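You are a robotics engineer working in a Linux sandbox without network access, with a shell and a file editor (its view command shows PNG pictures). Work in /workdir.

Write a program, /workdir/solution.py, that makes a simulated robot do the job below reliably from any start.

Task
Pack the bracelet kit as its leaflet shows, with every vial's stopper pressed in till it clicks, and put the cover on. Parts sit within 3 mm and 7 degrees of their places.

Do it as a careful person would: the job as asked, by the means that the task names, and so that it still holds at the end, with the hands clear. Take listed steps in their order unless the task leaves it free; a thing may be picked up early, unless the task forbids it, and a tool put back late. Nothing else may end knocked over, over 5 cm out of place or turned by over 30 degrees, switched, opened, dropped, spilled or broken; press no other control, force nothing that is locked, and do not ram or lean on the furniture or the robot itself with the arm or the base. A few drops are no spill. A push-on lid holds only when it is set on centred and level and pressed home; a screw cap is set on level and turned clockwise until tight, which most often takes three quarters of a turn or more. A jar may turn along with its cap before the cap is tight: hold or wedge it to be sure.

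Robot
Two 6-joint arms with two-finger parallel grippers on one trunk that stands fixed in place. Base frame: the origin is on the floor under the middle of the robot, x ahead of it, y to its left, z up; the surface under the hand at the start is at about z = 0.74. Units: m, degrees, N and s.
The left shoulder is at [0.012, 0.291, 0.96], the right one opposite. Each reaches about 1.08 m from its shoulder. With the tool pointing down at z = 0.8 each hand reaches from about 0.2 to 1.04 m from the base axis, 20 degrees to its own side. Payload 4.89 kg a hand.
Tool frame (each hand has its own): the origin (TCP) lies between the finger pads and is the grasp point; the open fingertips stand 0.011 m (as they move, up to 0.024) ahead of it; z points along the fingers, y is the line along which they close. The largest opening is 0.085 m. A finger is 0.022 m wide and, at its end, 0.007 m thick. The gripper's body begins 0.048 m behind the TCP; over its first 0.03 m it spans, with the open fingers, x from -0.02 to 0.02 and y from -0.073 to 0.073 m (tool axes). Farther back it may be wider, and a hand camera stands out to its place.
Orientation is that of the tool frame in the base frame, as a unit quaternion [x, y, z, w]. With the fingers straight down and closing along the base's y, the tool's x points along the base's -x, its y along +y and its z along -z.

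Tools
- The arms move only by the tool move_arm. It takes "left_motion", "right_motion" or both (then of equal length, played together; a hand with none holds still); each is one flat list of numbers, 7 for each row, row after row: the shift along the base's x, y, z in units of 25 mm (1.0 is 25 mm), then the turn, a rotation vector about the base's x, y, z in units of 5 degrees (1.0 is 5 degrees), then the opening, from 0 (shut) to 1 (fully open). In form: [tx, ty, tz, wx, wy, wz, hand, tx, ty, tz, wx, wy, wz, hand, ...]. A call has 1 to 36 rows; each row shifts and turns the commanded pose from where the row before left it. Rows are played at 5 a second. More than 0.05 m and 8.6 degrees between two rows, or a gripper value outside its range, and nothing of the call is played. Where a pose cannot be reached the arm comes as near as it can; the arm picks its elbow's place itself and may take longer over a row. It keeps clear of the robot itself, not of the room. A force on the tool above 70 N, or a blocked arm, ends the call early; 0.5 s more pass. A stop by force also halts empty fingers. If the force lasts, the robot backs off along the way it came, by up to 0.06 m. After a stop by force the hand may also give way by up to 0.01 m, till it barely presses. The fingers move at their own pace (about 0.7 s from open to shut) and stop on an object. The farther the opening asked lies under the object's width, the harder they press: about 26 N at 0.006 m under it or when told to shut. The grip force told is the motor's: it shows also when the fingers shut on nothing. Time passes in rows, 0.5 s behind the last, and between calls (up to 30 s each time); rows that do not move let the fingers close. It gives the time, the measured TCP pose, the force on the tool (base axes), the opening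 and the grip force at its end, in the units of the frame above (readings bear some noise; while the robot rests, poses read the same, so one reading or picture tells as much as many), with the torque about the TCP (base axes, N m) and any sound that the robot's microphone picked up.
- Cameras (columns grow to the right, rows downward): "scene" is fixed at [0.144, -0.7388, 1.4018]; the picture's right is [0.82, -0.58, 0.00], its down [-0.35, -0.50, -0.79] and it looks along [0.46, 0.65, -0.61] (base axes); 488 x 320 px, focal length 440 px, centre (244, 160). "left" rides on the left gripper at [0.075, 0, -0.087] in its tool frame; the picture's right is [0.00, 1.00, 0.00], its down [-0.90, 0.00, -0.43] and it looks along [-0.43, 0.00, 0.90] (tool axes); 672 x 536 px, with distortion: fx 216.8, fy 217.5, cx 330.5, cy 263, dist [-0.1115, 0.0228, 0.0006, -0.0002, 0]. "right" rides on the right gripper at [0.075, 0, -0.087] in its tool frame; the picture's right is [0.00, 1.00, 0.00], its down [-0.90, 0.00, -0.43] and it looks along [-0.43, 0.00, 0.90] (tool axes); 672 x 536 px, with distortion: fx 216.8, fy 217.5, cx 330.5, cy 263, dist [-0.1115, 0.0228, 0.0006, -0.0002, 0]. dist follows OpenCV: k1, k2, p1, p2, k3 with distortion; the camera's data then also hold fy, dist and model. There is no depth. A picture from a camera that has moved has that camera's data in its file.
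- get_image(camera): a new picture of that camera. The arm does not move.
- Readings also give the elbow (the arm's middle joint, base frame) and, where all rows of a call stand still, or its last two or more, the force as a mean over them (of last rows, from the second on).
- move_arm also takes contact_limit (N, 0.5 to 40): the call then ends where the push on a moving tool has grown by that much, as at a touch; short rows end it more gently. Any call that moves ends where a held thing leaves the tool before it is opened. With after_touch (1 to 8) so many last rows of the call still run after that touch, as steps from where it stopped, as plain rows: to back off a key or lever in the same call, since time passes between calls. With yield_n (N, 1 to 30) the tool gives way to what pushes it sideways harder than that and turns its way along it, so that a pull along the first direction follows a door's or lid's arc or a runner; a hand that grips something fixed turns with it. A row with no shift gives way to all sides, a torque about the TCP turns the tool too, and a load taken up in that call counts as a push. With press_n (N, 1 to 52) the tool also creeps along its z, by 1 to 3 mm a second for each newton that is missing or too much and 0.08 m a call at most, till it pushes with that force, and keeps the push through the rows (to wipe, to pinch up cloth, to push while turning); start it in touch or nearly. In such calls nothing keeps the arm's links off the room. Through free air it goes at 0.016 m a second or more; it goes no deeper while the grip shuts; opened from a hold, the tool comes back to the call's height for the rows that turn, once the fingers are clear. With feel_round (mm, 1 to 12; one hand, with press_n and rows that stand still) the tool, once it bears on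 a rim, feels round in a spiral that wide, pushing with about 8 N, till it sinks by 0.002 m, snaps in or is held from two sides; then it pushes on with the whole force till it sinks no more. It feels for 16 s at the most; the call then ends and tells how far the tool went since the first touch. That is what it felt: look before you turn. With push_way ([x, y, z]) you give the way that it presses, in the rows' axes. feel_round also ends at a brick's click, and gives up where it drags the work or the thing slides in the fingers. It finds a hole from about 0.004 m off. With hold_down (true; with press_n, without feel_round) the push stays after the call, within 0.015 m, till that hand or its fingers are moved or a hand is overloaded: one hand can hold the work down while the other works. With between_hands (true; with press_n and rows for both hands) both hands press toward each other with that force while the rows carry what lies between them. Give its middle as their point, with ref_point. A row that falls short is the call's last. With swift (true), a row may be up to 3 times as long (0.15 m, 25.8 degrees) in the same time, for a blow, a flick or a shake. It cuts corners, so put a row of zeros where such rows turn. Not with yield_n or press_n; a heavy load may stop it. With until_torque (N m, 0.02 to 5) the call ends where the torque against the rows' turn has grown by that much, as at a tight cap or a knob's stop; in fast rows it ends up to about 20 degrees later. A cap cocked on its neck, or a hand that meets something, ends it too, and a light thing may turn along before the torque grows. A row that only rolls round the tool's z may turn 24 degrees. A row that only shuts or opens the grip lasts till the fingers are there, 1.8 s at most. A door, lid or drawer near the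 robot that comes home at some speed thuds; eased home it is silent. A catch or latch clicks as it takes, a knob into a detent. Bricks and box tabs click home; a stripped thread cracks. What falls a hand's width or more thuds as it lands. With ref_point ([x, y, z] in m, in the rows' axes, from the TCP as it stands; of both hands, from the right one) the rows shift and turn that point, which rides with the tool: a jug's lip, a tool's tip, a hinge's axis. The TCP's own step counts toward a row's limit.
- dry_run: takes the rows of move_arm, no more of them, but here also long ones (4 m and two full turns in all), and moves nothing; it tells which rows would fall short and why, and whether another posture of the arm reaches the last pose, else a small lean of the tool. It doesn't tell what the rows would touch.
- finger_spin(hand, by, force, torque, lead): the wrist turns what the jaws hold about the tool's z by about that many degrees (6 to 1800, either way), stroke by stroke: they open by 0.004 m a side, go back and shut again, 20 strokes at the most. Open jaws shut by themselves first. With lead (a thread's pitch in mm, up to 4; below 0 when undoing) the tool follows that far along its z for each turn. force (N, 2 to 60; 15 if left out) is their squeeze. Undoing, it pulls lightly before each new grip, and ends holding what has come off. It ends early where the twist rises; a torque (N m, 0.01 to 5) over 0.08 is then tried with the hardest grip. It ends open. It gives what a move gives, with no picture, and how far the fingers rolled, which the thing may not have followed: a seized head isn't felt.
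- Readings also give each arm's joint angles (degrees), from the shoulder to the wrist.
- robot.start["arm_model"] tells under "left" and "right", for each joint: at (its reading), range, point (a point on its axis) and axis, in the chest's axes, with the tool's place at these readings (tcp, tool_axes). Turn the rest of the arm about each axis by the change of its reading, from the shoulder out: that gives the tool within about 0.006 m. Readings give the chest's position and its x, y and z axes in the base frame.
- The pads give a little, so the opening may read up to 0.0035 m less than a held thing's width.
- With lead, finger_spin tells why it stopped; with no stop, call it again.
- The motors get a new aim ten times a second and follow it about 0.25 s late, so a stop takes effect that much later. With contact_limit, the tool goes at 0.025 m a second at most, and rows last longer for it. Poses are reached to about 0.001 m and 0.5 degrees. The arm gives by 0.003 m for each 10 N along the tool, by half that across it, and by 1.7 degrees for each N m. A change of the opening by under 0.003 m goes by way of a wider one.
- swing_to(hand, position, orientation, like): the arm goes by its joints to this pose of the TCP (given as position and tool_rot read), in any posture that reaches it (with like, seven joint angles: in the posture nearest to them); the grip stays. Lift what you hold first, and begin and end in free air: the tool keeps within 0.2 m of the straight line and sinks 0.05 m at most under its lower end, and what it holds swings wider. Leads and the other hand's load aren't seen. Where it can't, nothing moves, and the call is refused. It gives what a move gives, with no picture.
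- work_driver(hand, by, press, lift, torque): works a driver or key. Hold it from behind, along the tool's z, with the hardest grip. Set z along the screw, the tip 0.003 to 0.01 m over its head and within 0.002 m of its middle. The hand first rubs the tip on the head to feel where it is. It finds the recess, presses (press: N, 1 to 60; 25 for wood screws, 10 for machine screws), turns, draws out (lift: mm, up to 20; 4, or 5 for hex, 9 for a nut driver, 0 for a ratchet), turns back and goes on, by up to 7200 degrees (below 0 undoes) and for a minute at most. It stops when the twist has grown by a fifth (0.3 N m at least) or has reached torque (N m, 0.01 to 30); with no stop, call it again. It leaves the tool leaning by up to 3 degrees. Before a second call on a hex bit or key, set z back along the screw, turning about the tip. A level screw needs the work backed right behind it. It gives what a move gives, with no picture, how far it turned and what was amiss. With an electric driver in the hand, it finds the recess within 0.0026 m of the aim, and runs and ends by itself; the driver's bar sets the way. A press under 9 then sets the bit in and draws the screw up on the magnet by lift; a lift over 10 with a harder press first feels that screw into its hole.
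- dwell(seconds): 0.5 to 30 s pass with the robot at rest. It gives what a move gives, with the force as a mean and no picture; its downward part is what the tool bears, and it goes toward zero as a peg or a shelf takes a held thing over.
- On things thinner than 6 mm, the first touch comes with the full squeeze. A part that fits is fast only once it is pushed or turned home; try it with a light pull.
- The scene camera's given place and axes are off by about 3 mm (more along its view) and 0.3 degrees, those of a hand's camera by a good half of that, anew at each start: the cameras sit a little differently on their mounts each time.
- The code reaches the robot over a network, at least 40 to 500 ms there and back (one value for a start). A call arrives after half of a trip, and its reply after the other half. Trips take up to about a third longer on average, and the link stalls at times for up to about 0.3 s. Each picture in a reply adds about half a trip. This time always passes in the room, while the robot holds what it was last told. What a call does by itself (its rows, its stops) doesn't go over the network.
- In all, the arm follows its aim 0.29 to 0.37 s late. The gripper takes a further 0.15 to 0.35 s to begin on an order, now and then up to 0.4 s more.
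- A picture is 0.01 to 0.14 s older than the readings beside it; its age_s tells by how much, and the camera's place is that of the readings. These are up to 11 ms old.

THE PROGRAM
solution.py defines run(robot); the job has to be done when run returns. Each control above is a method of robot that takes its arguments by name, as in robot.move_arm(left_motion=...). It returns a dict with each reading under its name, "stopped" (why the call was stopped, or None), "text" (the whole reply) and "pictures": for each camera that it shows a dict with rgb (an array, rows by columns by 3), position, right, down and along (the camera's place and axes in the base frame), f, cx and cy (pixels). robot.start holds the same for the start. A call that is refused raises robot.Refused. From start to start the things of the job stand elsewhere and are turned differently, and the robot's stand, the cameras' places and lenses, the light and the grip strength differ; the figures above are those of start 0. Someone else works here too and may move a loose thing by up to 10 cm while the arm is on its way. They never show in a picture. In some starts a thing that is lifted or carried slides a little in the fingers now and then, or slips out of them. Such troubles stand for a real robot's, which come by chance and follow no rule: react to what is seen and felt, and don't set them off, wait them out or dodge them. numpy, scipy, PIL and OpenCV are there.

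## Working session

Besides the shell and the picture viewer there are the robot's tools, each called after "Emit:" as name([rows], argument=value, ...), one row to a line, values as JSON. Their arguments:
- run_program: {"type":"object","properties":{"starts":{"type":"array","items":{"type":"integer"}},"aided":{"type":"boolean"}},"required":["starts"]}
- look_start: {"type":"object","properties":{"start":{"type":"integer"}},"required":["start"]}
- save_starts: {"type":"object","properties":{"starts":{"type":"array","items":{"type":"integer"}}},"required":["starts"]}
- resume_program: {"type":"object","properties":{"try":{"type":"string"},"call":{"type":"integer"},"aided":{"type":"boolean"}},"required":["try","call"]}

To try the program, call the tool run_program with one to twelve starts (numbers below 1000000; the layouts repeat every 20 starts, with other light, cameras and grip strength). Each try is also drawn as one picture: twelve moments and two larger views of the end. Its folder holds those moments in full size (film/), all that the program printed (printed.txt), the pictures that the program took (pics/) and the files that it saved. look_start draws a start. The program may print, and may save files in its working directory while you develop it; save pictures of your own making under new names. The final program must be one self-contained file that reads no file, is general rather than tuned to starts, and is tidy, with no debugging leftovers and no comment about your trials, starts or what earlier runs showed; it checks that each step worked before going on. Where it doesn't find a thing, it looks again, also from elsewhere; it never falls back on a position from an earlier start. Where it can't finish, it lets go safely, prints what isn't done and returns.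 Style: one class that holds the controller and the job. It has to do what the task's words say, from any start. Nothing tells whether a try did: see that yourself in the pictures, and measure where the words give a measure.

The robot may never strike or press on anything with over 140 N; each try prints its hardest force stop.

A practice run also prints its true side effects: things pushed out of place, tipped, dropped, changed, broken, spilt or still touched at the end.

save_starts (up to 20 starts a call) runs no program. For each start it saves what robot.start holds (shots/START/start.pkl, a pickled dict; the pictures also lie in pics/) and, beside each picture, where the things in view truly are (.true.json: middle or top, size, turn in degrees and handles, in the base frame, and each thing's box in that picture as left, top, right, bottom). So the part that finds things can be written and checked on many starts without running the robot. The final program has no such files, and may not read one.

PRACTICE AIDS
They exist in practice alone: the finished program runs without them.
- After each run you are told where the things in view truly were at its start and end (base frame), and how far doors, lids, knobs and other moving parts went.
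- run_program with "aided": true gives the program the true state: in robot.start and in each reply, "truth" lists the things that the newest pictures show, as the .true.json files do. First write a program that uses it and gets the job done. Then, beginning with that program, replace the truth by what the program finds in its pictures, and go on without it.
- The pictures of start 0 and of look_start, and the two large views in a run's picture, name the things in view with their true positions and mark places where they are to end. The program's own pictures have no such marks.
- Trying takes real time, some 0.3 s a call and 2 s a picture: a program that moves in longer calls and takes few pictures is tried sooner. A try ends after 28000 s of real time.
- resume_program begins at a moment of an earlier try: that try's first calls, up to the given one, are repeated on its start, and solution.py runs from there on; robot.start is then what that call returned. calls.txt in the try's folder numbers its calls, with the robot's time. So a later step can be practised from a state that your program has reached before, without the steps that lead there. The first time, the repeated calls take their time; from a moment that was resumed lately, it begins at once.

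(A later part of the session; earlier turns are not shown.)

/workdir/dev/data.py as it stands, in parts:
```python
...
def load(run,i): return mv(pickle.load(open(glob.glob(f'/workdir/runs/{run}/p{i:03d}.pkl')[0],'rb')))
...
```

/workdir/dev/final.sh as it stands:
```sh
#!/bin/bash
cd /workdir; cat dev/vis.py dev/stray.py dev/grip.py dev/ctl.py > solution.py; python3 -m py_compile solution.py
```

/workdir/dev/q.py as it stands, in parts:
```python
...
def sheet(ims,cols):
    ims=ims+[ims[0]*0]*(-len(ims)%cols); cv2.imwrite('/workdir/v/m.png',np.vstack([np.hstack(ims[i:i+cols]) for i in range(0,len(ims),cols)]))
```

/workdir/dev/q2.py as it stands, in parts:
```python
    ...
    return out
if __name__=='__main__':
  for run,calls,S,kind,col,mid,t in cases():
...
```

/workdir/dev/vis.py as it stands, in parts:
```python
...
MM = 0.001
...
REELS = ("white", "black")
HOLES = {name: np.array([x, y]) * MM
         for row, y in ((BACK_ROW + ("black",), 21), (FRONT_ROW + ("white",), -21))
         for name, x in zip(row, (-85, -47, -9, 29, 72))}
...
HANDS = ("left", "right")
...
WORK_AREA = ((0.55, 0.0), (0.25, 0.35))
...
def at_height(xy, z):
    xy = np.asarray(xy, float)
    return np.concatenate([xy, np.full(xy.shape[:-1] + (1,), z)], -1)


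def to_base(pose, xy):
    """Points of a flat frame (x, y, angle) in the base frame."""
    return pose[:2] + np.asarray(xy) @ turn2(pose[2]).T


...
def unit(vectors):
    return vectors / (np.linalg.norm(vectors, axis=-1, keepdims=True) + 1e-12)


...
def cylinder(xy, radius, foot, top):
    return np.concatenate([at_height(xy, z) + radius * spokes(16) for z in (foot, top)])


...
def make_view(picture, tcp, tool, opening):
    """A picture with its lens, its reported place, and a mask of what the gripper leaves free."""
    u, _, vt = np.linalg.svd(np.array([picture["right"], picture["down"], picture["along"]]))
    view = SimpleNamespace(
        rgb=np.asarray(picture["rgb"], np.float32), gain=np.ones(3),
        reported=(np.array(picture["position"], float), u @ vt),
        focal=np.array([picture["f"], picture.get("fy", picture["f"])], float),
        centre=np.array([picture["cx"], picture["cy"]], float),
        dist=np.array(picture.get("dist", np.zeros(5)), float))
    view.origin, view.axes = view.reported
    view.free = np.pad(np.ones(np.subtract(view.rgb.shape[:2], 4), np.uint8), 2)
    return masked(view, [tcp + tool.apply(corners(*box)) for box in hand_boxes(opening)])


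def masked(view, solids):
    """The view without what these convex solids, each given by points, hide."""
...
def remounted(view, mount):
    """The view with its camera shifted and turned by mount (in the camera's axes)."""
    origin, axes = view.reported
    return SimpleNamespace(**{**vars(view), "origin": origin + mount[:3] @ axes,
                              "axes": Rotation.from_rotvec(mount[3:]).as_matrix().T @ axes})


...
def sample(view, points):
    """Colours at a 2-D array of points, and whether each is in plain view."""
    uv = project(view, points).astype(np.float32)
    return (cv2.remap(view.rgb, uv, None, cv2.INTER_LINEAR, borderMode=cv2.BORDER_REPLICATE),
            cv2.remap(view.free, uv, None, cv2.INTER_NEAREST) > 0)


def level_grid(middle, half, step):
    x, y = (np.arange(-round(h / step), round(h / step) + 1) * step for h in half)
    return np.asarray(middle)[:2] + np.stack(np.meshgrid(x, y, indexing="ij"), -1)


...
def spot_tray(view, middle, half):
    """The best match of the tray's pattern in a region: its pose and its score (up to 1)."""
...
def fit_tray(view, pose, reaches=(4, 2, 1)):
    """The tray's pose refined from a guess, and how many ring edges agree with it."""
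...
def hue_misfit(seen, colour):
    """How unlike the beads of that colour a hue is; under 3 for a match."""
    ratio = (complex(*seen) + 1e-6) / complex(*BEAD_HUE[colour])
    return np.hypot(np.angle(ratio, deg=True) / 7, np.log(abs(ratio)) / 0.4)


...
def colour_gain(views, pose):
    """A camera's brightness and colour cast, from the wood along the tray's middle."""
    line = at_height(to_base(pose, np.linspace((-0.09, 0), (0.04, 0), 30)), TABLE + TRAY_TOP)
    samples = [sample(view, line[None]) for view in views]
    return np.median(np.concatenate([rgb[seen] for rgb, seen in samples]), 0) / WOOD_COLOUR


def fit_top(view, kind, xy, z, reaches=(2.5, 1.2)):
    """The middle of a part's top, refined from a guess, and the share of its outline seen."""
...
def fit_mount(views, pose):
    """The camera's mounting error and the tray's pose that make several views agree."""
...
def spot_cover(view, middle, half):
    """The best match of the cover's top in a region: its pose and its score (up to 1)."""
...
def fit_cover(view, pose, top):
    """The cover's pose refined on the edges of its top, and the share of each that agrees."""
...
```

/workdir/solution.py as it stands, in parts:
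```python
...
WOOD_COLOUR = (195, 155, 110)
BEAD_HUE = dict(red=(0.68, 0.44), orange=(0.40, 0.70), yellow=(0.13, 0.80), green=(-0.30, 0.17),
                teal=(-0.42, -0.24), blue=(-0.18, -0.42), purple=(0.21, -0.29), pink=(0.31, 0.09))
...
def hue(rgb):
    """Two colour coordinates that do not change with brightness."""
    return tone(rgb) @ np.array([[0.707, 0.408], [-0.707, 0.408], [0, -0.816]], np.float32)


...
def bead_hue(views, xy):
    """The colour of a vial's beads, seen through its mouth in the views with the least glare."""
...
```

Emit:
run_program(starts=[213,214,215,216,217,218,219,220,221,222])

```text
start 213: the program ran to its end; ended at 845 s after 385 calls; force stops 0; side effects: none; picture: runs/031_start213/film.png
truly, at the start (base frame, m): kit tray middle [0.577, 0.142, 0.75], turned -91.0 degrees; red bead vial middle [0.678, -0.142, 0.763], turned 113.0 degrees; orange bead vial middle [0.544, 0.396, 0.763], turned -31.0 degrees; yellow bead vial middle [0.614, -0.063, 0.763], turned -64.0 degrees; green bead vial middle [0.414, 0.21, 0.763], turned 80.0 degrees; teal bead vial middle [0.526, 0.33, 0.763], turned 38.0 degrees; blue bead vial middle [0.46, 0.089, 0.763], turned 42.0 degrees; purple bead vial middle [0.747, 0.401, 0.763], turned 105.0 degrees; pink bead vial middle [0.429, -0.079, 0.763], turned -56.0 degrees; black elastic reel middle [0.552, -0.052, 0.755], turned -153.0 degrees; white elastic reel middle [0.421, 0.022, 0.755], turned 111.0 degrees; clasp tin middle [0.722, 0.352, 0.748], turned -165.0 degrees; kit cover middle [0.723, 0.124, 0.783], turned -83.0 degrees; vial stopper middle [0.653, 0.35, 0.748], turned -145.0 degrees; vial stopper middle [0.478, 0.188, 0.748], turned -135.0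 degrees; vial stopper middle [0.446, 0.376, 0.748], turned 31.0 degrees
truly, at the end (base frame, m): kit tray middle [0.577, 0.141, 0.75], turned -92.0 degrees; kit cover middle [0.577, 0.14, 0.787], turned -92.0 degrees; dark stopper stand middle [0.6, -0.458, 0.766], turned -90.0 degrees; round blue stone middle [0.575, 0.532, 0.746], turned -90.0 degrees; round red stone middle [0.575, 0.588, 0.746], turned -90.0 degrees; oval teal stone middle [0.64, 0.532, 0.746], turned -20.0 degrees; stopper knob middle [0.497, -0.311, 0.757], turned 90.0 degrees; square orange stone middle [0.64, 0.588, 0.746], turned -125.0 degrees; stopper knob middle [0.552, -0.311, 0.757], turned 90.0 degrees; bottle stopper middle [0.715, -0.458, 0.807], turned -90.0 degrees; bottle stopper middle [0.715, -0.406, 0.807], turned -90.0 degrees; pale stock block middle [0.715, -0.458, 0.766], turned -90.0 degrees; gold disc bead middle [0.497, -0.255, 0.754], turned -90.0 degrees; oval purple stone middle [0.705, 0.588, 0.746], turned -50.0 degrees; bead board middle [0.58, -0.283, 0.747], turned -90.0 degrees; white ball bead middle [0.552, -0.255, 0.756], turned -90.0 degrees
The kit is packed and covered.

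start 214: the program ran to its end; ended at 854 s after 348 calls; force stops 0; side effects: none; picture: runs/031_start214/film.png
truly, at the start (base frame, m): kit tray middle [0.628, -0.162, 0.75], turned -97.0 degrees; red bead vial middle [0.527, -0.259, 0.763], turned -29.0 degrees; orange bead vial middle [0.553, 0.146, 0.763], turned 89.0 degrees; yellow bead vial middle [0.539, -0.158, 0.763], turned -7.0 degrees; green bead vial middle [0.494, 0.111, 0.763], turned -50.0 degrees; teal bead vial middle [0.77, 0.074, 0.763], turned 172.0 degrees; blue bead vial middle [0.841, -0.281, 0.763], turned 78.0 degrees; purple bead vial middle [0.59, -0.006, 0.763], turned 128.0 degrees; pink bead vial middle [0.787, -0.243, 0.763], turned -13.0 degrees; black elastic reel middle [0.793, -0.314, 0.755], turned 176.0 degrees; white elastic reel middle [0.463, 0.003, 0.755], turned -18.0 degrees; clasp tin middle [0.525, -0.063, 0.748], turned 89.0 degrees; kit cover middle [0.769, -0.082, 0.783], turned -82.0 degrees; vial stopper middle [0.567, 0.078, 0.748], turned 121.0 degrees; vial stopper middle [0.7, 0.101, 0.748], turned -143.0 degrees; vial stopper middle [0.647, 0.141, 0.748], turned 120.0 degrees
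truly, at the end (base frame, m): kit tray middle [0.631, -0.162, 0.75], turned -98.0 degrees; red bead vial middle [0.663, -0.08, 0.768], turned -30.0 degrees; orange bead vial middle [0.659, -0.118, 0.768], turned 134.0 degrees; yellow bead vial middle [0.653, -0.155, 0.768], turned 37.0 degrees; green bead vial middle [0.648, -0.193, 0.768], turned -6.0 degrees; teal bead vial middle [0.622, -0.074, 0.768], turned 171.0 degrees; blue bead vial middle [0.617, -0.112, 0.768], turned 118.0 degrees; purple bead vial middle [0.612, -0.15, 0.768], turned 72.0 degrees; pink bead vial middle [0.606, -0.187, 0.768], turned -68.0 degrees; black elastic reel middle [0.642, -0.235, 0.76], turned 125.0 degrees; white elastic reel middle [0.601, -0.23, 0.76], turned 26.0 degrees; clasp tin middle [0.641, -0.236, 0.783], turned 129.0 degrees; kit cover middle [0.63, -0.161, 0.787], turned -98.0 degrees; vial stopper middle [0.663, -0.08, 0.793], turned 120.0 degrees; vial stopper middle [0.617, -0.112, 0.793], turned -105.0 degrees; vial stopper middle [0.622, -0.074, 0.793], turned 120.0 degrees
The kit is packed and covered.

start 215: the program ran to its end; ended at 767 s after 309 calls; force stops 0; side effects: none; picture: runs/031_start215/film.png
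truly, at the start (base frame, m): kit tray middle [0.637, 0.09, 0.75], turned -92.0 degrees; red bead vial middle [0.709, -0.151, 0.763], turned -2.0 degrees; orange bead vial middle [0.518, 0.248, 0.763], turned -93.0 degrees; yellow bead vial middle [0.751, -0.072, 0.763], turned -104.0 degrees; green bead vial middle [0.467, 0.173, 0.763], turned -113.0 degrees; teal bead vial middle [0.491, 0.349, 0.763], turned -157.0 degrees; blue bead vial middle [0.506, -0.022, 0.763], turned -147.0 degrees; purple bead vial middle [0.776, 0.243, 0.763], turned 164.0 degrees; pink bead vial middle [0.527, 0.06, 0.763], turned 88.0 degrees; black elastic reel middle [0.752, -0.202, 0.755], turned -15.0 degrees; white elastic reel middle [0.525, 0.139, 0.755], turned -151.0 degrees; clasp tin middle [0.663, 0.289, 0.748], turned -33.0 degrees; kit cover middle [0.776, 0.084, 0.783], turned -89.0 degrees; vial stopper middle [0.708, 0.375, 0.748], turned 161.0 degrees; vial stopper middle [0.712, 0.279, 0.748], turned -170.0 degrees; vial stopper middle [0.565, 0.324, 0.748], turned 114.0 degrees
truly, at the end (base frame, m): kit tray middle [0.642, 0.091, 0.75], turned -92.0 degrees; kit cover middle [0.642, 0.091, 0.787], turned -92.0 degrees; stopper knob middle [0.547, -0.361, 0.757], turned 90.0 degrees; dark stopper stand middle [0.65, -0.508, 0.766], turned -90.0 degrees; round red stone middle [0.625, 0.538, 0.746], turned -90.0 degrees; round blue stone middle [0.625, 0.482, 0.746], turned -90.0 degrees; stopper knob middle [0.602, -0.361, 0.757], turned 90.0 degrees; gold disc bead middle [0.547, -0.305, 0.754], turned -90.0 degrees; square orange stone middle [0.69, 0.538, 0.746], turned -125.0 degrees; oval teal stone middle [0.69, 0.482, 0.746], turned -20.0 degrees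; white ball bead middle [0.602, -0.305, 0.756], turned -90.0 degrees; bead board middle [0.63, -0.333, 0.747], turned -90.0 degrees; bottle stopper middle [0.765, -0.508, 0.807], turned -90.0 degrees; bottle stopper middle [0.765, -0.456, 0.807], turned -90.0 degrees; white ball bead middle [0.657, -0.305, 0.756], turned -90.0 degrees; pale stock block middle [0.765, -0.508, 0.766], turned -90.0 degrees
The kit is packed and covered.

start 216: the program ran to its end; ended at 705 s after 307 calls; force stops 0; side effects: none; picture: runs/031_start216/film.png
truly, at the start (base frame, m): kit tray middle [0.675, 0.09, 0.75], turned -90.0 degrees; red bead vial middle [0.739, -0.155, 0.763], turned -156.0 degrees; orange bead vial middle [0.537, 0.005, 0.763], turned -82.0 degrees; yellow bead vial middle [0.532, -0.084, 0.763], turned 98.0 degrees; green bead vial middle [0.818, 0.325, 0.763], turned 65.0 degrees; teal bead vial middle [0.754, 0.279, 0.763], turned 63.0 degrees; blue bead vial middle [0.538, -0.143, 0.763], turned -161.0 degrees; purple bead vial middle [0.665, 0.258, 0.763], turned -137.0 degrees; pink bead vial middle [0.725, -0.07, 0.763], turned -46.0 degrees; black elastic reel middle [0.794, -0.116, 0.755], turned -129.0 degrees; white elastic reel middle [0.678, 0.338, 0.755], turned -11.0 degrees; clasp tin middle [0.837, 0.254, 0.748], turned -150.0 degrees; kit cover middle [0.816, 0.106, 0.783], turned -90.0 degrees; vial stopper middle [0.535, 0.135, 0.748], turned 69.0 degrees; vial stopper middle [0.581, 0.156, 0.748], turned 67.0 degrees; vial stopper middle [0.587, 0.23, 0.748], turned -122.0 degrees
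truly, at the end (base frame, m): kit tray middle [0.675, 0.091, 0.75], turned -90.0 degrees; kit cover middle [0.676, 0.092, 0.787], turned -90.0 degrees; stopper knob middle [0.597, -0.361, 0.757], turned 90.0 degrees; dark stopper stand middle [0.7, -0.508, 0.766], turned -90.0 degrees; round red stone middle [0.675, 0.538, 0.746], turned -90.0 degrees; round blue stone middle [0.675, 0.482, 0.746], turned -90.0 degrees; stopper knob middle [0.652, -0.361, 0.757], turned 90.0 degrees; gold disc bead middle [0.597, -0.305, 0.754], turned -90.0 degrees; white ball bead middle [0.652, -0.305, 0.756], turned -90.0 degrees; square orange stone middle [0.74, 0.538, 0.746], turned -125.0 degrees; oval teal stone middle [0.74, 0.482, 0.746], turned -20.0 degrees; bead board middle [0.68, -0.333, 0.747], turned -90.0 degrees; white ball bead middle [0.707, -0.305, 0.756], turned -90.0 degrees; bottle stopper middle [0.815, -0.508, 0.807], turned -90.0 degrees
The kit is packed and covered.

start 217: the program ran to its end; ended at 918 s after 355 calls; force stops 0; side effects: none; picture: runs/031_start217/film.png
truly, at the start (base frame, m): kit tray middle [0.541, 0.098, 0.75], turned -113.0 degrees; red bead vial middle [0.421, -0.044, 0.763], turned -179.0 degrees; orange bead vial middle [0.666, 0.354, 0.763], turned 112.0 degrees; yellow bead vial middle [0.544, -0.093, 0.763], turned -102.0 degrees; green bead vial middle [0.508, 0.284, 0.763], turned -95.0 degrees; teal bead vial middle [0.549, 0.344, 0.763], turned 107.0 degrees; blue bead vial middle [0.755, -0.099, 0.763], turned 22.0 degrees; purple bead vial middle [0.413, 0.354, 0.763], turned 31.0 degrees; pink bead vial middle [0.453, -0.175, 0.763], turned 20.0 degrees; black elastic reel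 middle [0.66, -0.116, 0.755], turned -107.0 degrees; white elastic reel middle [0.674, 0.303, 0.755], turned -6.0 degrees; clasp tin middle [0.743, 0.316, 0.748], turned -3.0 degrees; kit cover middle [0.716, 0.085, 0.783], turned -92.0 degrees; vial stopper middle [0.411, 0.198, 0.748], turned -167.0 degrees; vial stopper middle [0.728, 0.232, 0.748], turned 177.0 degrees; vial stopper middle [0.559, 0.289, 0.748], turned 21.0 degrees
truly, at the end (base frame, m): kit tray middle [0.55, 0.086, 0.75], turned -115.0 degrees; kit cover middle [0.551, 0.086, 0.787], turned -116.0 degrees; dark stopper stand middle [0.6, -0.508, 0.766], turned -90.0 degrees; round red stone middle [0.575, 0.538, 0.746], turned -90.0 degrees; round blue stone middle [0.575, 0.482, 0.746], turned -90.0 degrees; stopper knob middle [0.497, -0.361, 0.757], turned 90.0 degrees; stopper knob middle [0.552, -0.361, 0.757], turned 90.0 degrees; square orange stone middle [0.64, 0.538, 0.746], turned -125.0 degrees; oval teal stone middle [0.64, 0.482, 0.746], turned -20.0 degrees; gold disc bead middle [0.497, -0.305, 0.754], turned -90.0 degrees; bottle stopper middle [0.715, -0.508, 0.807], turned -90.0 degrees; bottle stopper middle [0.715, -0.456, 0.807], turned -90.0 degrees; white ball bead middle [0.552, -0.305, 0.756], turned -90.0 degrees; bead board middle [0.58, -0.333, 0.747], turned -90.0 degrees; pale stock block middle [0.715, -0.508, 0.766], turned -90.0 degrees; white ball bead middle [0.607, -0.305, 0.756], turned -90.0 degrees
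The kit is packed and covered.

start 218: the program ran to its end; ended at 730 s after 314 calls; force stops 0; side effects: none; picture: runs/031_start218/film.png
truly, at the start (base frame, m): kit tray middle [0.525, -0.01, 0.75], turned -90.0 degrees; red bead vial middle [0.42, -0.154, 0.763], turned 87.0 degrees; orange bead vial middle [0.347, 0.204, 0.763], turned 140.0 degrees; yellow bead vial middle [0.561, -0.221, 0.763], turned -140.0 degrees; green bead vial middle [0.559, 0.132, 0.763], turned 152.0 degrees; teal bead vial middle [0.389, 0.269, 0.763], turned -121.0 degrees; blue bead vial middle [0.66, -0.128, 0.763], turned -59.0 degrees; purple bead vial middle [0.528, 0.247, 0.763], turned -142.0 degrees; pink bead vial middle [0.627, -0.19, 0.763], turned -97.0 degrees; black elastic reel middle [0.38, -0.001, 0.755], turned -72.0 degrees; white elastic reel middle [0.637, 0.172, 0.755], turned -35.0 degrees; clasp tin middle [0.71, 0.235, 0.748], turned -87.0 degrees; kit cover middle [0.656, 0.023, 0.783], turned -91.0 degrees; vial stopper middle [0.479, 0.199, 0.748], turned -101.0 degrees; vial stopper middle [0.44, 0.13, 0.748], turned 102.0 degrees; vial stopper middle [0.435, 0.044, 0.748], turned 165.0 degrees
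truly, at the end (base frame, m): kit tray middle [0.526, -0.018, 0.75], turned -91.0 degrees; kit cover middle [0.527, -0.018, 0.787], turned -91.0 degrees; stopper knob middle [0.448, -0.461, 0.757], turned 90.0 degrees; stopper knob middle [0.503, -0.461, 0.757], turned 90.0 degrees; dark stopper stand middle [0.55, -0.608, 0.766], turned -90.0 degrees; gold disc bead middle [0.448, -0.405, 0.754], turned -90.0 degrees; white ball bead middle [0.503, -0.405, 0.756], turned -90.0 degrees; round red stone middle [0.525, 0.438, 0.746], turned -90.0 degrees; bead board middle [0.53, -0.433, 0.747], turned -90.0 degrees; white ball bead middle [0.558, -0.405, 0.756], turned -90.0 degrees; bottle stopper middle [0.665, -0.556, 0.807], turned -90.0 degrees; round blue stone middle [0.525, 0.382, 0.746], turned -90.0 degrees; gold disc bead middle [0.613, -0.461, 0.754], turned -90.0 degrees; square orange stone middle [0.59, 0.438, 0.746], turned -125.0 degrees; brass collar middle [0.657, 0.61, 0.763], turned -90.0 degrees; gold disc bead middle [0.613, -0.405, 0.754], turned -90.0 degrees
The kit is packed and covered.

start 219: the program ran to its end; ended at 884 s after 357 calls; force stops 0; side effects: none; picture: runs/031_start219/film.png
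truly, at the start (base frame, m): kit tray middle [0.59, 0.088, 0.75], turned -85.0 degrees; red bead vial middle [0.448, 0.112, 0.763], turned -39.0 degrees; orange bead vial middle [0.741, 0.307, 0.763], turned -90.0 degrees; yellow bead vial middle [0.48, -0.206, 0.763], turned -164.0 degrees; green bead vial middle [0.582, 0.272, 0.763], turned -2.0 degrees; teal bead vial middle [0.515, 0.238, 0.763], turned -88.0 degrees; blue bead vial middle [0.423, -0.182, 0.763], turned 147.0 degrees; purple bead vial middle [0.42, 0.189, 0.763], turned 60.0 degrees; pink bead vial middle [0.591, -0.254, 0.763], turned 30.0 degrees; black elastic reel middle [0.568, -0.095, 0.755], turned -146.0 degrees; white elastic reel middle [0.688, 0.277, 0.755], turned -141.0 degrees; clasp tin middle [0.729, 0.184, 0.748], turned 21.0 degrees; kit cover middle [0.722, 0.039, 0.783], turned -90.0 degrees; vial stopper middle [0.552, 0.314, 0.748], turned 17.0 degrees; vial stopper middle [0.458, 0.248, 0.748], turned -126.0 degrees; vial stopper middle [0.427, 0.304, 0.748], turned -52.0 degrees
truly, at the end (base frame, m): kit tray middle [0.599, 0.094, 0.75], turned -85.0 degrees; kit cover middle [0.6, 0.095, 0.787], turned -85.0 degrees; stopper knob middle [0.497, -0.411, 0.757], turned 90.0 degrees; dark stopper stand middle [0.6, -0.558, 0.766], turned -90.0 degrees; stopper knob middle [0.552, -0.411, 0.757], turned 90.0 degrees; round red stone middle [0.575, 0.488, 0.746], turned -90.0 degrees; round blue stone middle [0.575, 0.432, 0.746], turned -90.0 degrees; gold disc bead middle [0.497, -0.355, 0.754], turned -90.0 degrees; white ball bead middle [0.552, -0.355, 0.756], turned -90.0 degrees; bead board middle [0.58, -0.383, 0.747], turned -90.0 degrees; square orange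 stone middle [0.64, 0.488, 0.746], turned -125.0 degrees; oval teal stone middle [0.64, 0.432, 0.746], turned -20.0 degrees; white ball bead middle [0.607, -0.355, 0.756], turned -90.0 degrees; bottle stopper middle [0.715, -0.506, 0.807], turned -90.0 degrees; bottle stopper middle [0.715, -0.558, 0.807], turned -90.0 degrees; gold disc bead middle [0.662, -0.411, 0.754], turned -90.0 degrees
The kit is packed and covered.

start 220: the program ran to its end; ended at 789 s after 314 calls; force stops 0; side effects: none; picture: runs/031_start220/film.png
truly, at the start (base frame, m): kit tray middle [0.523, -0.07, 0.75], turned -89.0 degrees; red bead vial middle [0.369, -0.052, 0.763], turned -140.0 degrees; orange bead vial middle [0.552, 0.196, 0.763], turned -167.0 degrees; yellow bead vial middle [0.376, -0.179, 0.763], turned -153.0 degrees; green bead vial middle [0.604, 0.082, 0.763], turned 67.0 degrees; teal bead vial middle [0.596, 0.148, 0.763], turned -73.0 degrees; blue bead vial middle [0.584, -0.315, 0.763], turned -36.0 degrees; purple bead vial middle [0.438, -0.075, 0.763], turned -121.0 degrees; pink bead vial middle [0.506, -0.275, 0.763], turned 16.0 degrees; black elastic reel middle [0.7, -0.25, 0.755], turned 8.0 degrees; white elastic reel middle [0.404, 0.212, 0.755], turned 29.0 degrees; clasp tin middle [0.668, 0.198, 0.748], turned 27.0 degrees; kit cover middle [0.691, -0.081, 0.783], turned -88.0 degrees; vial stopper middle [0.532, 0.139, 0.748], turned -62.0 degrees; vial stopper middle [0.433, 0.019, 0.748], turned -146.0 degrees; vial stopper middle [0.37, 0.099, 0.748], turned 121.0 degrees
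truly, at the end (base frame, m): kit tray middle [0.522, -0.069, 0.75], turned -90.0 degrees; red bead vial middle [0.543, 0.015, 0.768], turned -142.0 degrees; orange bead vial middle [0.542, -0.023, 0.768], turned 138.0 degrees; yellow bead vial middle [0.543, -0.061, 0.768], turned 151.0 degrees; teal bead vial middle [0.501, 0.015, 0.768], turned -74.0 degrees; blue bead vial middle [0.501, -0.022, 0.768], turned 13.0 degrees; purple bead vial middle [0.501, -0.06, 0.768], turned -72.0 degrees; pink bead vial middle [0.501, -0.098, 0.768], turned 65.0 degrees; black elastic reel middle [0.543, -0.142, 0.76], turned -31.0 degrees; white elastic reel middle [0.501, -0.141, 0.76], turned 84.0 degrees; clasp tin middle [0.543, -0.141, 0.783], turned 72.0 degrees; kit cover middle [0.523, -0.069, 0.787], turned -90.0 degrees; vial stopper middle [0.501, 0.015, 0.793], turned -62.0 degrees; vial stopper middle [0.543, -0.099, 0.793], turned 159.0 degrees; vial stopper middle [0.542, -0.023, 0.793], turned 47.0 degrees; vial stopper middle [0.501, -0.098, 0.793], turned 154.0 degrees
The kit is packed and covered.

start 221: the program ran to its end; ended at 1475 s after 564 calls; force stops 0; side effects: none; picture: runs/031_start221/film.png
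truly, at the start (base frame, m): kit tray middle [0.697, 0.117, 0.75], turned -90.0 degrees; red bead vial middle [0.674, -0.141, 0.763], turned 86.0 degrees; orange bead vial middle [0.807, 0.234, 0.763], turned 0.0 degrees; yellow bead vial middle [0.814, -0.07, 0.763], turned -160.0 degrees; green bead vial middle [0.587, 0.214, 0.763], turned -21.0 degrees; teal bead vial middle [0.58, 0.325, 0.763], turned -67.0 degrees; blue bead vial middle [0.786, -0.135, 0.763], turned 163.0 degrees; purple bead vial middle [0.657, 0.315, 0.763], turned -169.0 degrees; pink bead vial middle [0.545, -0.172, 0.763], turned -38.0 degrees; black elastic reel middle [0.607, -0.03, 0.755], turned -71.0 degrees; white elastic reel middle [0.756, 0.28, 0.755], turned 108.0 degrees; clasp tin middle [0.785, 0.344, 0.748], turned -126.0 degrees; kit cover middle [0.81, 0.09, 0.783], turned -90.0 degrees; vial stopper middle [0.51, 0.115, 0.748], turned -29.0 degrees; vial stopper middle [0.523, 0.249, 0.748], turned 120.0 degrees; vial stopper middle [0.836, 0.324, 0.748], turned 77.0 degrees
truly, at the end (base frame, m): kit tray middle [0.7, 0.116, 0.75], turned -91.0 degrees; kit cover middle [0.701, 0.116, 0.787], turned -91.0 degrees; stopper knob middle [0.597, -0.361, 0.757], turned 90.0 degrees; round red stone middle [0.675, 0.538, 0.746], turned -90.0 degrees; dark stopper stand middle [0.7, -0.508, 0.766], turned -90.0 degrees; round blue stone middle [0.675, 0.482, 0.746], turned -90.0 degrees; stopper knob middle [0.652, -0.361, 0.757], turned 90.0 degrees; gold disc bead middle [0.597, -0.305, 0.754], turned -90.0 degrees; white ball bead middle [0.652, -0.305, 0.756], turned -90.0 degrees; square orange stone middle [0.74, 0.538, 0.746], turned -125.0 degrees; oval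 teal stone middle [0.74, 0.482, 0.746], turned -20.0 degrees; bead board middle [0.68, -0.333, 0.747], turned -90.0 degrees; white ball bead middle [0.707, -0.305, 0.756], turned -90.0 degrees; bottle stopper middle [0.815, -0.508, 0.807], turned -90.0 degrees
The kit is packed and covered.

start 222: the program ran to its end; ended at 851 s after 318 calls; force stops 0; side effects: none; picture: runs/031_start222/film.png
truly, at the start (base frame, m): kit tray middle [0.63, 0.044, 0.75], turned -92.0 degrees; red bead vial middle [0.542, -0.18, 0.763], turned -167.0 degrees; orange bead vial middle [0.616, 0.215, 0.763], turned -6.0 degrees; yellow bead vial middle [0.485, -0.124, 0.763], turned -162.0 degrees; green bead vial middle [0.73, 0.296, 0.763], turned -153.0 degrees; teal bead vial middle [0.57, 0.301, 0.763], turned -130.0 degrees; blue bead vial middle [0.466, 0.019, 0.763], turned -101.0 degrees; purple bead vial middle [0.535, 0.167, 0.763], turned 163.0 degrees; pink bead vial middle [0.652, -0.2, 0.763], turned 118.0 degrees; black elastic reel middle [0.546, -0.243, 0.755], turned -11.0 degrees; white elastic reel middle [0.521, 0.076, 0.755], turned -164.0 degrees; clasp tin middle [0.685, 0.212, 0.748], turned -103.0 degrees; kit cover middle [0.755, 0.033, 0.783], turned -88.0 degrees; vial stopper middle [0.453, -0.047, 0.748], turned -136.0 degrees; vial stopper middle [0.529, -0.069, 0.748], turned -179.0 degrees; vial stopper middle [0.467, 0.23, 0.748], turned 178.0 degrees
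truly, at the end (base frame, m): kit tray middle [0.635, 0.05, 0.75], turned -93.0 degrees; kit cover middle [0.635, 0.049, 0.787], turned -93.0 degrees; stopper knob middle [0.547, -0.411, 0.757], turned 90.0 degrees; stopper knob middle [0.602, -0.411, 0.757], turned 90.0 degrees; dark stopper stand middle [0.65, -0.558, 0.766], turned -90.0 degrees; gold disc bead middle [0.547, -0.355, 0.754], turned -90.0 degrees; round red stone middle [0.625, 0.488, 0.746], turned -90.0 degrees; round blue stone middle [0.625, 0.432, 0.746], turned -90.0 degrees; white ball bead middle [0.602, -0.355, 0.756], turned -90.0 degrees; bead board middle [0.63, -0.383, 0.747], turned -90.0 degrees; square orange stone middle [0.69, 0.488, 0.746], turned -125.0 degrees; white ball bead middle [0.657, -0.355, 0.756], turned -90.0 degrees; oval teal stone middle [0.69, 0.432, 0.746], turned -20.0 degrees; bottle stopper middle [0.765, -0.506, 0.807], turned -90.0 degrees; bottle stopper middle [0.765, -0.558, 0.807], turned -90.0 degrees; gold disc bead middle [0.712, -0.411, 0.754], turned -90.0 degrees
The kit is packed and covered.
```

```bash
cd /workdir; cp solution.py dev/final_031.py; R=runs/031_start221; head -5 $R/calls.txt | cut -c1-250; sed -n '150,158p' $R/calls.txt | cut -c1-250; ls $R/pics | tail -14 | tr '\n' ' '; for s in $(seq 213 222); do echo "$s snap $(grep -c snap runs/031_start$s/calls.txt) left $(grep -c 'left the tool' runs/031_start$s/calls.txt) thud $(grep -c thud runs/031_start$s/calls.txt)"; done
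```

```text
1 10.6 s move_arm
2 15.2 s move_arm
3 15.3 s get_image
4 20.1 s move_arm
5 20.3 s get_image
150 379.0 s move_arm
151 379.2 s get_image
152 380.9 s move_arm
153 385.8 s move_arm
154 385.9 s get_image
155 389.1 s move_arm
156 391.1 s move_arm
157 392.9 s move_arm
158 396.2 s move_arm
598_left.json 598_left.png 602_left.json 602_left.png 607_left.json 607_left.png 609_left.json 609_left.png 612_left.json 612_left.png 616_left.json 616_left.png 621_left.json 621_left.png 213 snap 0 left 0 thud 0
214 snap 0 left 0 thud 0
215 snap 0 left 0 thud 0
216 snap 0 left 0 thud 0
217 snap 0 left 0 thud 0
218 snap 0 left 0 thud 0
219 snap 0 left 0 thud 0
220 snap 0 left 0 thud 0
221 snap 0 left 0 thud 0
222 snap 0 left 0 thud 0
```

```bash
cd /workdir/dev; cat > chk.py <<'E'
# checks final-build runs from their saved pictures alone
from q import *
def pics(R):
    out=[]
    for f in sorted(glob.glob(f'/workdir/runs/{R}/pics/*.png'),key=lambda f:int(f.split('/')[-1].split('_')[0])):
        if '/000_' in f: continue
        p=json.load(open(f[:-4]+'.json')); p['f_']=f; out.append(p)
    return out
def mk(p,opening=0.035):
    A=np.array([p['right'],p['down'],p['along']]); C=np.array([[0,1,0],[-.9,0,-.43],[-.43,0,.9]])
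    tool=Rotation.from_matrix(A.T@unit(C)); tcp=np.array(p['position'])-tool.apply([.075,0,-.087])
    v=make_view({**p,'rgb':cv2.imread(p['f_'])[:,:,::-1]},tcp,tool,opening); v.tcp=tcp; return v
if __name__=='__main__':
    ims=[];ev=[]
    for R in sys.argv[1:]:
        P=pics(R); z=np.array([p['position'][2]-0.087 for p in P])
        sv=[i for i in range(len(z)-7) if (abs(z[i:i+8]-.96)<.006).all() and abs(z[i-1]-.96)>.006]
        k=max(i for i in range(len(z)-3) if abs(z[i]-.9)<.006)      # last look at the uncovered tray
        last=mk(P[-1]); tray=spot_cover(last,last.origin[:2],(.1,.1))[0]
        v=mk(P[k]); pose,_=spot_tray(v,tray[:2],(.03,.03))
        if pose is None or np.linalg.norm(pose[:2]-tray[:2])>.01 or abs(np.sin(pose[2]-tray[2]))>.1: pose=None
        c=[fit_tray(v,np.r_[tray[:2],tray[2]+a],(5,3,2,1)) for a in (0,np.pi)]; pose=max(c,key=lambda x:x[1])[0]
        res=[]
        for name in HOLES:
            kind,top=('stopper',.801) if name not in REELS else ('white',.775) if name=='white' else ('tin',.792)
            xy,sh=fit_top(v,kind,to_base(pose,HOLES[name]),top,(4,2.5,1.2)); res.append((np.linalg.norm(xy-to_base(pose,HOLES[name]))/MM,sh))
        res=np.array(res)
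        print(R[-3:],'extra surveys',sv[1:],'off mm',res[:,0].round(1),'min share %.2f'%res[:,1].min())
        g=level_grid((0,0),(.125,.07),.0004); rgb,_=sample(v,at_height(to_base(pose,g),.785))
        im=np.uint8(np.clip(np.rot90(rgb),0,255))[:,:,::-1].copy(); im=cv2.resize(im,None,fx=.53,fy=.53,interpolation=cv2.INTER_AREA); cv2.putText(im,R[-3:],(3,14),0,0.5,(0,255,255),1); ims.append(im)
        for i in sv[1:]:
            for j in (i-1,i+8):
                im=cv2.resize(cv2.imread(P[j]['f_'])[40:400,120:560],None,fx=.5,fy=.5,interpolation=cv2.INTER_AREA); cv2.putText(im,f'{R[-3:]}:{j}',(3,14),0,0.5,(0,255,255),1); ev.append(im)
    if ev: sheet(ev,6); import shutil; shutil.copy('/workdir/v/m.png','/workdir/v/ev.png')
    sheet(ims,4)
E
python3 chk.py $(for s in $(seq 213 222); do echo 031_start$s; done)
```

```text
213 extra surveys [35, 102] off mm [1.2 0.1 0.9 0.5 1.1 0.9 0.9 0.9 0.8 0.3] min share 0.67
214 extra surveys [59] off mm [0.5 0.6 0.8 0.8 0.1 0.4 0.6 0.6 0.9 0.5] min share 0.56
215 extra surveys [] off mm [1.3 0.8 0.7 0.6 0.5 1.2 0.  0.4 0.8 0.9] min share 0.77
216 extra surveys [] off mm [0.8 0.1 0.4 0.9 0.9 0.6 0.9 0.3 0.7 0.7] min share 0.35
217 extra surveys [87] off mm [0.6 0.6 0.5 0.6 0.7 0.5 0.3 0.5 0.6 0.7] min share 0.58
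218 extra surveys [] off mm [0.5 0.5 0.7 0.6 0.8 0.4 0.2 0.7 0.9 0.8] min share 0.73
219 extra surveys [55] off mm [1.8 1.6 1.1 0.9 0.4 1.8 1.5 0.8 0.4 0.6] min share 0.54
220 extra surveys [] off mm [1.8 1.7 1.3 0.6 0.6 1.9 0.5 0.5 0.9 0.8] min share 0.54
221 extra surveys [63, 86, 113, 137] off mm [0.5 0.3 0.6 0.6 0.2 1.  0.6 0.6 0.8 0.2] min share 0.62
222 extra surveys [] off mm [3.8 2.8 0.8 0.3 2.7 3.1 1.5 0.5 0.8 1.2] min share 0.65
```

View /workdir/v/m.png

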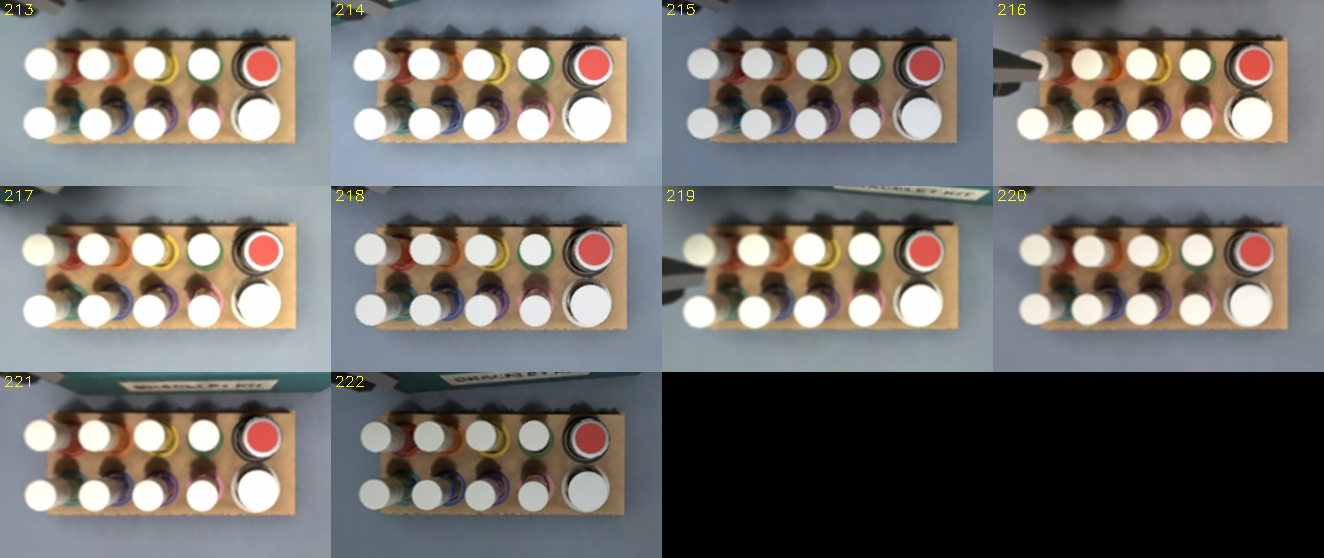

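View /workdir/v/ev.png

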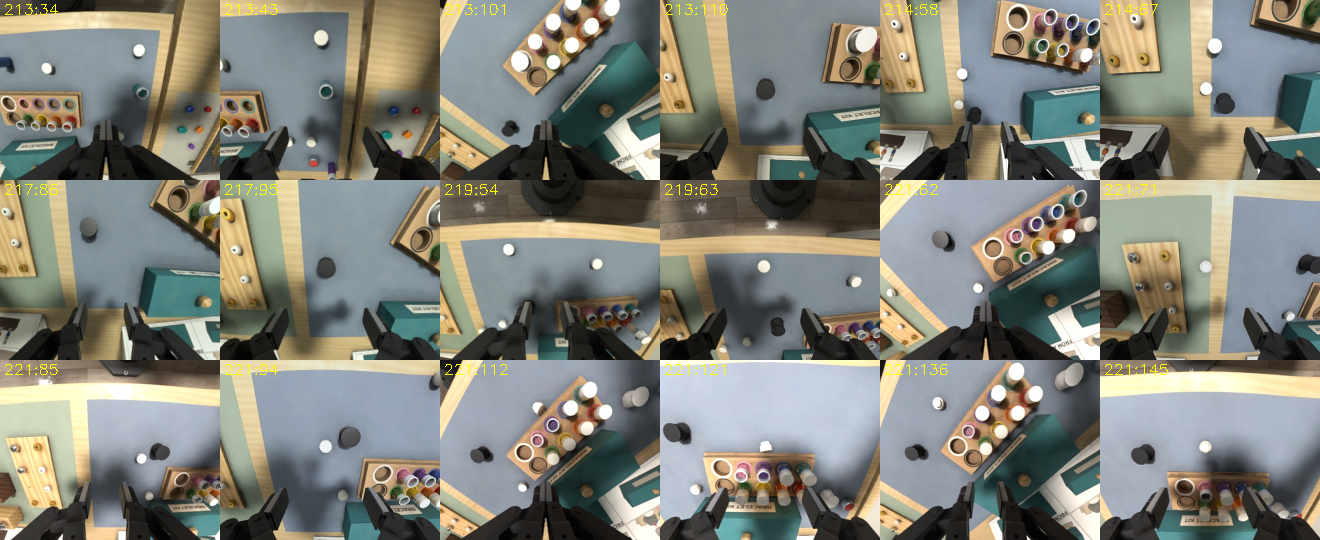

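```bash
cd /workdir/dev; cat > chk2.py <<'E'
from chk import *
for R in sys.argv[1:]:
    P=pics(R); hand=lambda p:p['f_'].split('_')[-1][:-4]
    z=np.array([p['position'][2]-0.087 for p in P]); mounts={}
    for h in HANDS:
        V=[mk(p,0.085) for p in P if hand(p)==h][:4]
        pose=max((spot_tray(v,*WORK_AREA) for v in V[1:3]),key=lambda s:s[1])[0]; pose=fit_tray(V[1],pose)[0]
        pose,mounts[h],mis=fit_mount(V,pose); gain=colour_gain([remounted(v,mounts[h]) for v in V],pose)
    k=max(i for i in range(len(z)-3) if abs(z[i]-.9)<.006)
    last=remounted(mk(P[-1]),mounts[hand(P[-1])]); cov=spot_cover(last,last.origin[:2],(.1,.1))[0]; cov,sh=fit_cover(last,cov,.808)
    v=remounted(mk(P[k]),mounts[hand(P[k])])
    pose=max([fit_tray(v,np.r_[cov[:2],cov[2]+a],(5,3,2,1)) for a in (0,np.pi)],key=lambda x:x[1])[0]
    posts=[cylinder(to_base(pose,HOLES[n]),.016 if n in REELS else .011,.76,.801 if n not in REELS else .775 if n=='white' else .792) for n in HOLES]
    for r in ((3,2),(1.5,1)): pose,n=fit_tray(masked(v,posts),pose,r)
    res=[]
    for name in HOLES:
        kind,top=('stopper',.801) if name not in REELS else ('white',.775) if name=='white' else ('tin',.792)
        xy,s=fit_top(v,kind,to_base(pose,HOLES[name]),top,(4,2.5,1.2)); res.append(np.linalg.norm(xy-to_base(pose,HOLES[name]))/MM)
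    print(R[-3:],'edges',n,'off mm',np.round(res,1),'cover edges',sh.round(1))
E
python3 chk2.py $(for s in $(seq 213 222); do echo 031_start$s; done)
```

```text
213 edges 131 off mm [0.7 0.3 0.8 0.6 1.1 0.7 0.6 0.8 0.7 0.6] cover edges [1. 1. 1. 1.]
214 edges 158 off mm [0.4 0.5 0.6 0.7 0.1 0.5 0.6 0.5 0.9 0.5] cover edges [1. 1. 1. 1.]
215 edges 128 off mm [0.4 0.6 0.6 0.6 0.6 0.4 0.6 0.2 0.6 1.1] cover edges [1. 1. 1. 1.]
216 edges 136 off mm [0.6 0.4 0.6 0.8 0.7 0.5 0.5 0.1 0.6 0.7] cover edges [1. 1. 1. 1.]
217 edges 153 off mm [0.2 0.5 0.4 0.5 0.4 1.  0.8 0.7 0.5 0.5] cover edges [1. 1. 1. 1.]
218 edges 159 off mm [0.9 0.7 0.9 0.6 0.5 1.  0.6 0.7 0.8 0.5] cover edges [1. 1. 1. 1.]
219 edges 118 off mm [0.6 0.8 0.7 0.8 0.5 0.8 0.9 0.4 0.6 0.7] cover edges [1. 1. 1. 1.]
220 edges 121 off mm [0.7 0.9 0.9 0.8 0.2 0.8 0.8 0.7 0.7 0.5] cover edges [1. 1. 1. 1.]
221 edges 128 off mm [0.5 0.4 0.7 0.8 0.2 0.5 0.5 0.7 0.7 0.3] cover edges [1. 1. 1. 1.]
222 edges 137 off mm [1.1 0.8 0.5 0.7 1.9 0.5 0.6 0.8 1.1 0.8] cover edges [1. 1. 1. 1.]
```

```bash
cd /workdir/dev; cat > chk3.py <<'E'
from chk import *
ims=[]
for R in sys.argv[1:]:
    P=pics(R); last=mk(P[-1]); cov=spot_cover(last,last.origin[:2],(.1,.1))[0]; best=(-1,)
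    for p in P[30:75]:
        if np.linalg.norm(np.array(p['position'][:2])-cov[:2])>.07 or abs(p['position'][2]-.987)>.006: continue
        v=mk(p); pose,s=spot_tray(v,cov[:2],(.025,.025)); pose,n=fit_tray(v,pose)
        k=sum(fit_top(v,'vial',to_base(pose,HOLES[c]),.791)[1]>.5 and np.linalg.norm(bead_hue([v],to_base(pose,HOLES[c]))-hue(WOOD_COLOUR))>.12 for c in BEAD_HUE)
        if n>80 and k>=best[0]: best=(k,v,pose)
    k,v,pose=best
    rgb,_=sample(v,at_height(to_base(pose,level_grid((-.02,0),(.11,.06),.0005)),.775))
    im=np.uint8(np.clip(np.rot90(rgb),0,255))[:,:,::-1].copy(); im=cv2.resize(im,None,fx=.75,fy=.75,interpolation=cv2.INTER_AREA); cv2.putText(im,R[-3:],(3,14),0,0.5,(0,255,255),1); ims.append(im)
sheet(ims,4)
E
python3 chk3.py $(for s in $(seq 213 222); do echo 031_start$s; done); cd ..; cmp solution.py runs/031_start222/solution.py && echo same
```

```text
same
```

View /workdir/v/m.png

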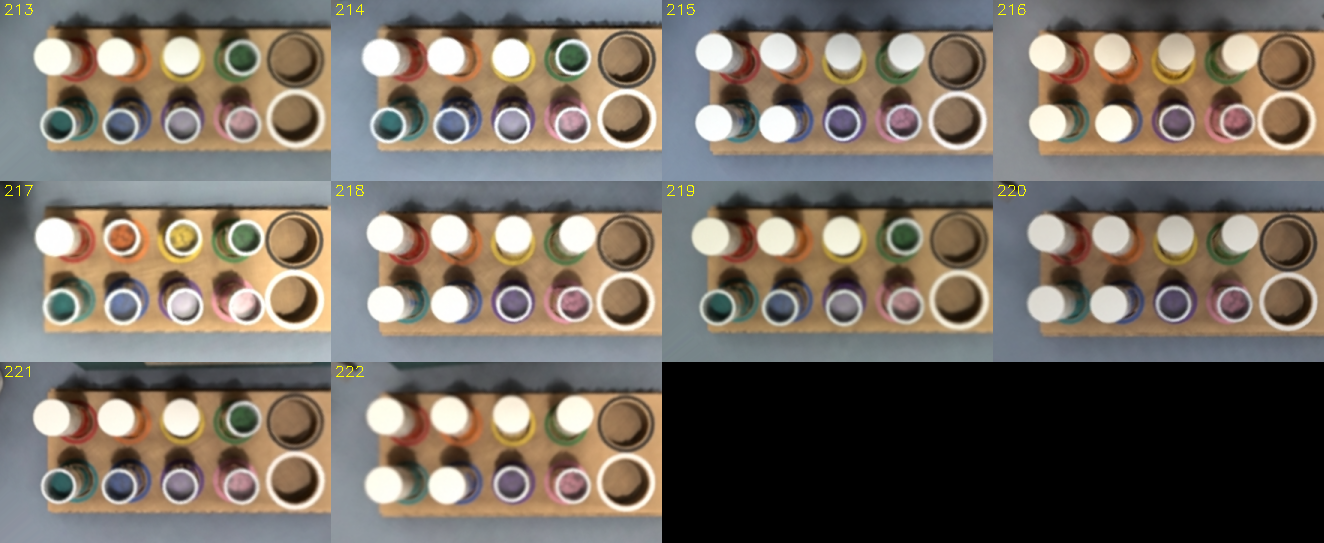

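```bash
cd /workdir/dev; python3 - <<'E'
s=open('chk3.py').read()
a=s.index("        k=sum("); b=s.index("        if n>80")
s=s[:a]+"        k=sum(hue_misfit(bead_hue([v],to_base(pose,HOLES[c])),c)<5 for c in BEAD_HUE)+10*(np.linalg.norm(bead_hue([v],to_base(pose,HOLES['red'])))>.4)\n"+s[b:]
open('chk3.py','w').write(s.replace('>.07 or','>.1 or'))
E
python3 chk3.py $(for s in $(seq 213 222); do echo 031_start$s; done)
```

```text
(no output)
```

View /workdir/v/m.png

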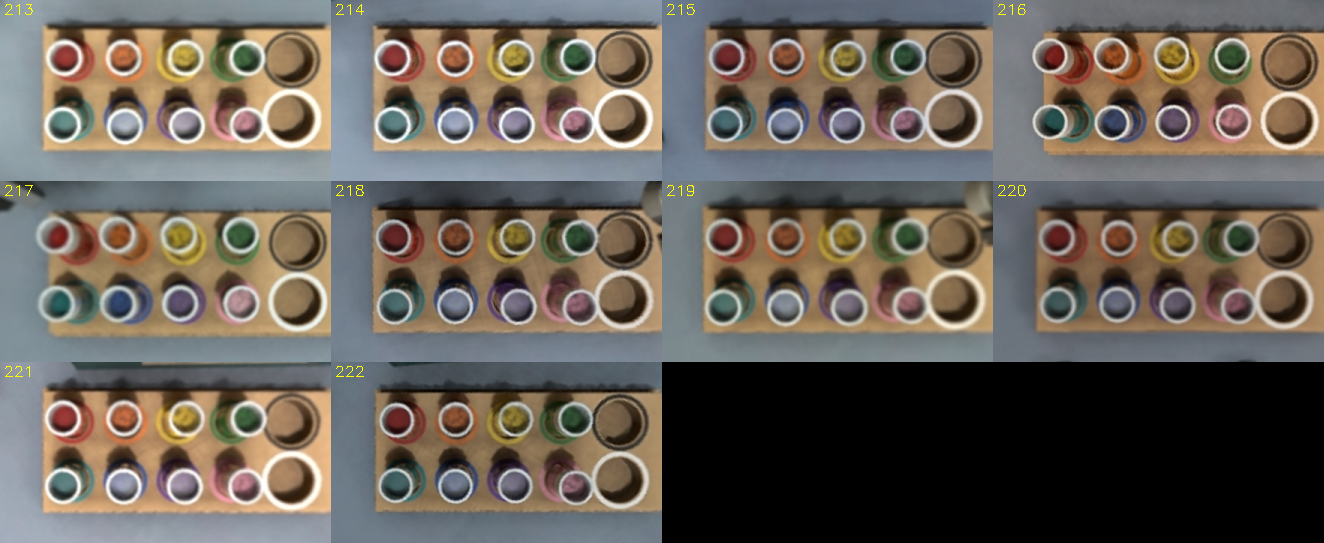

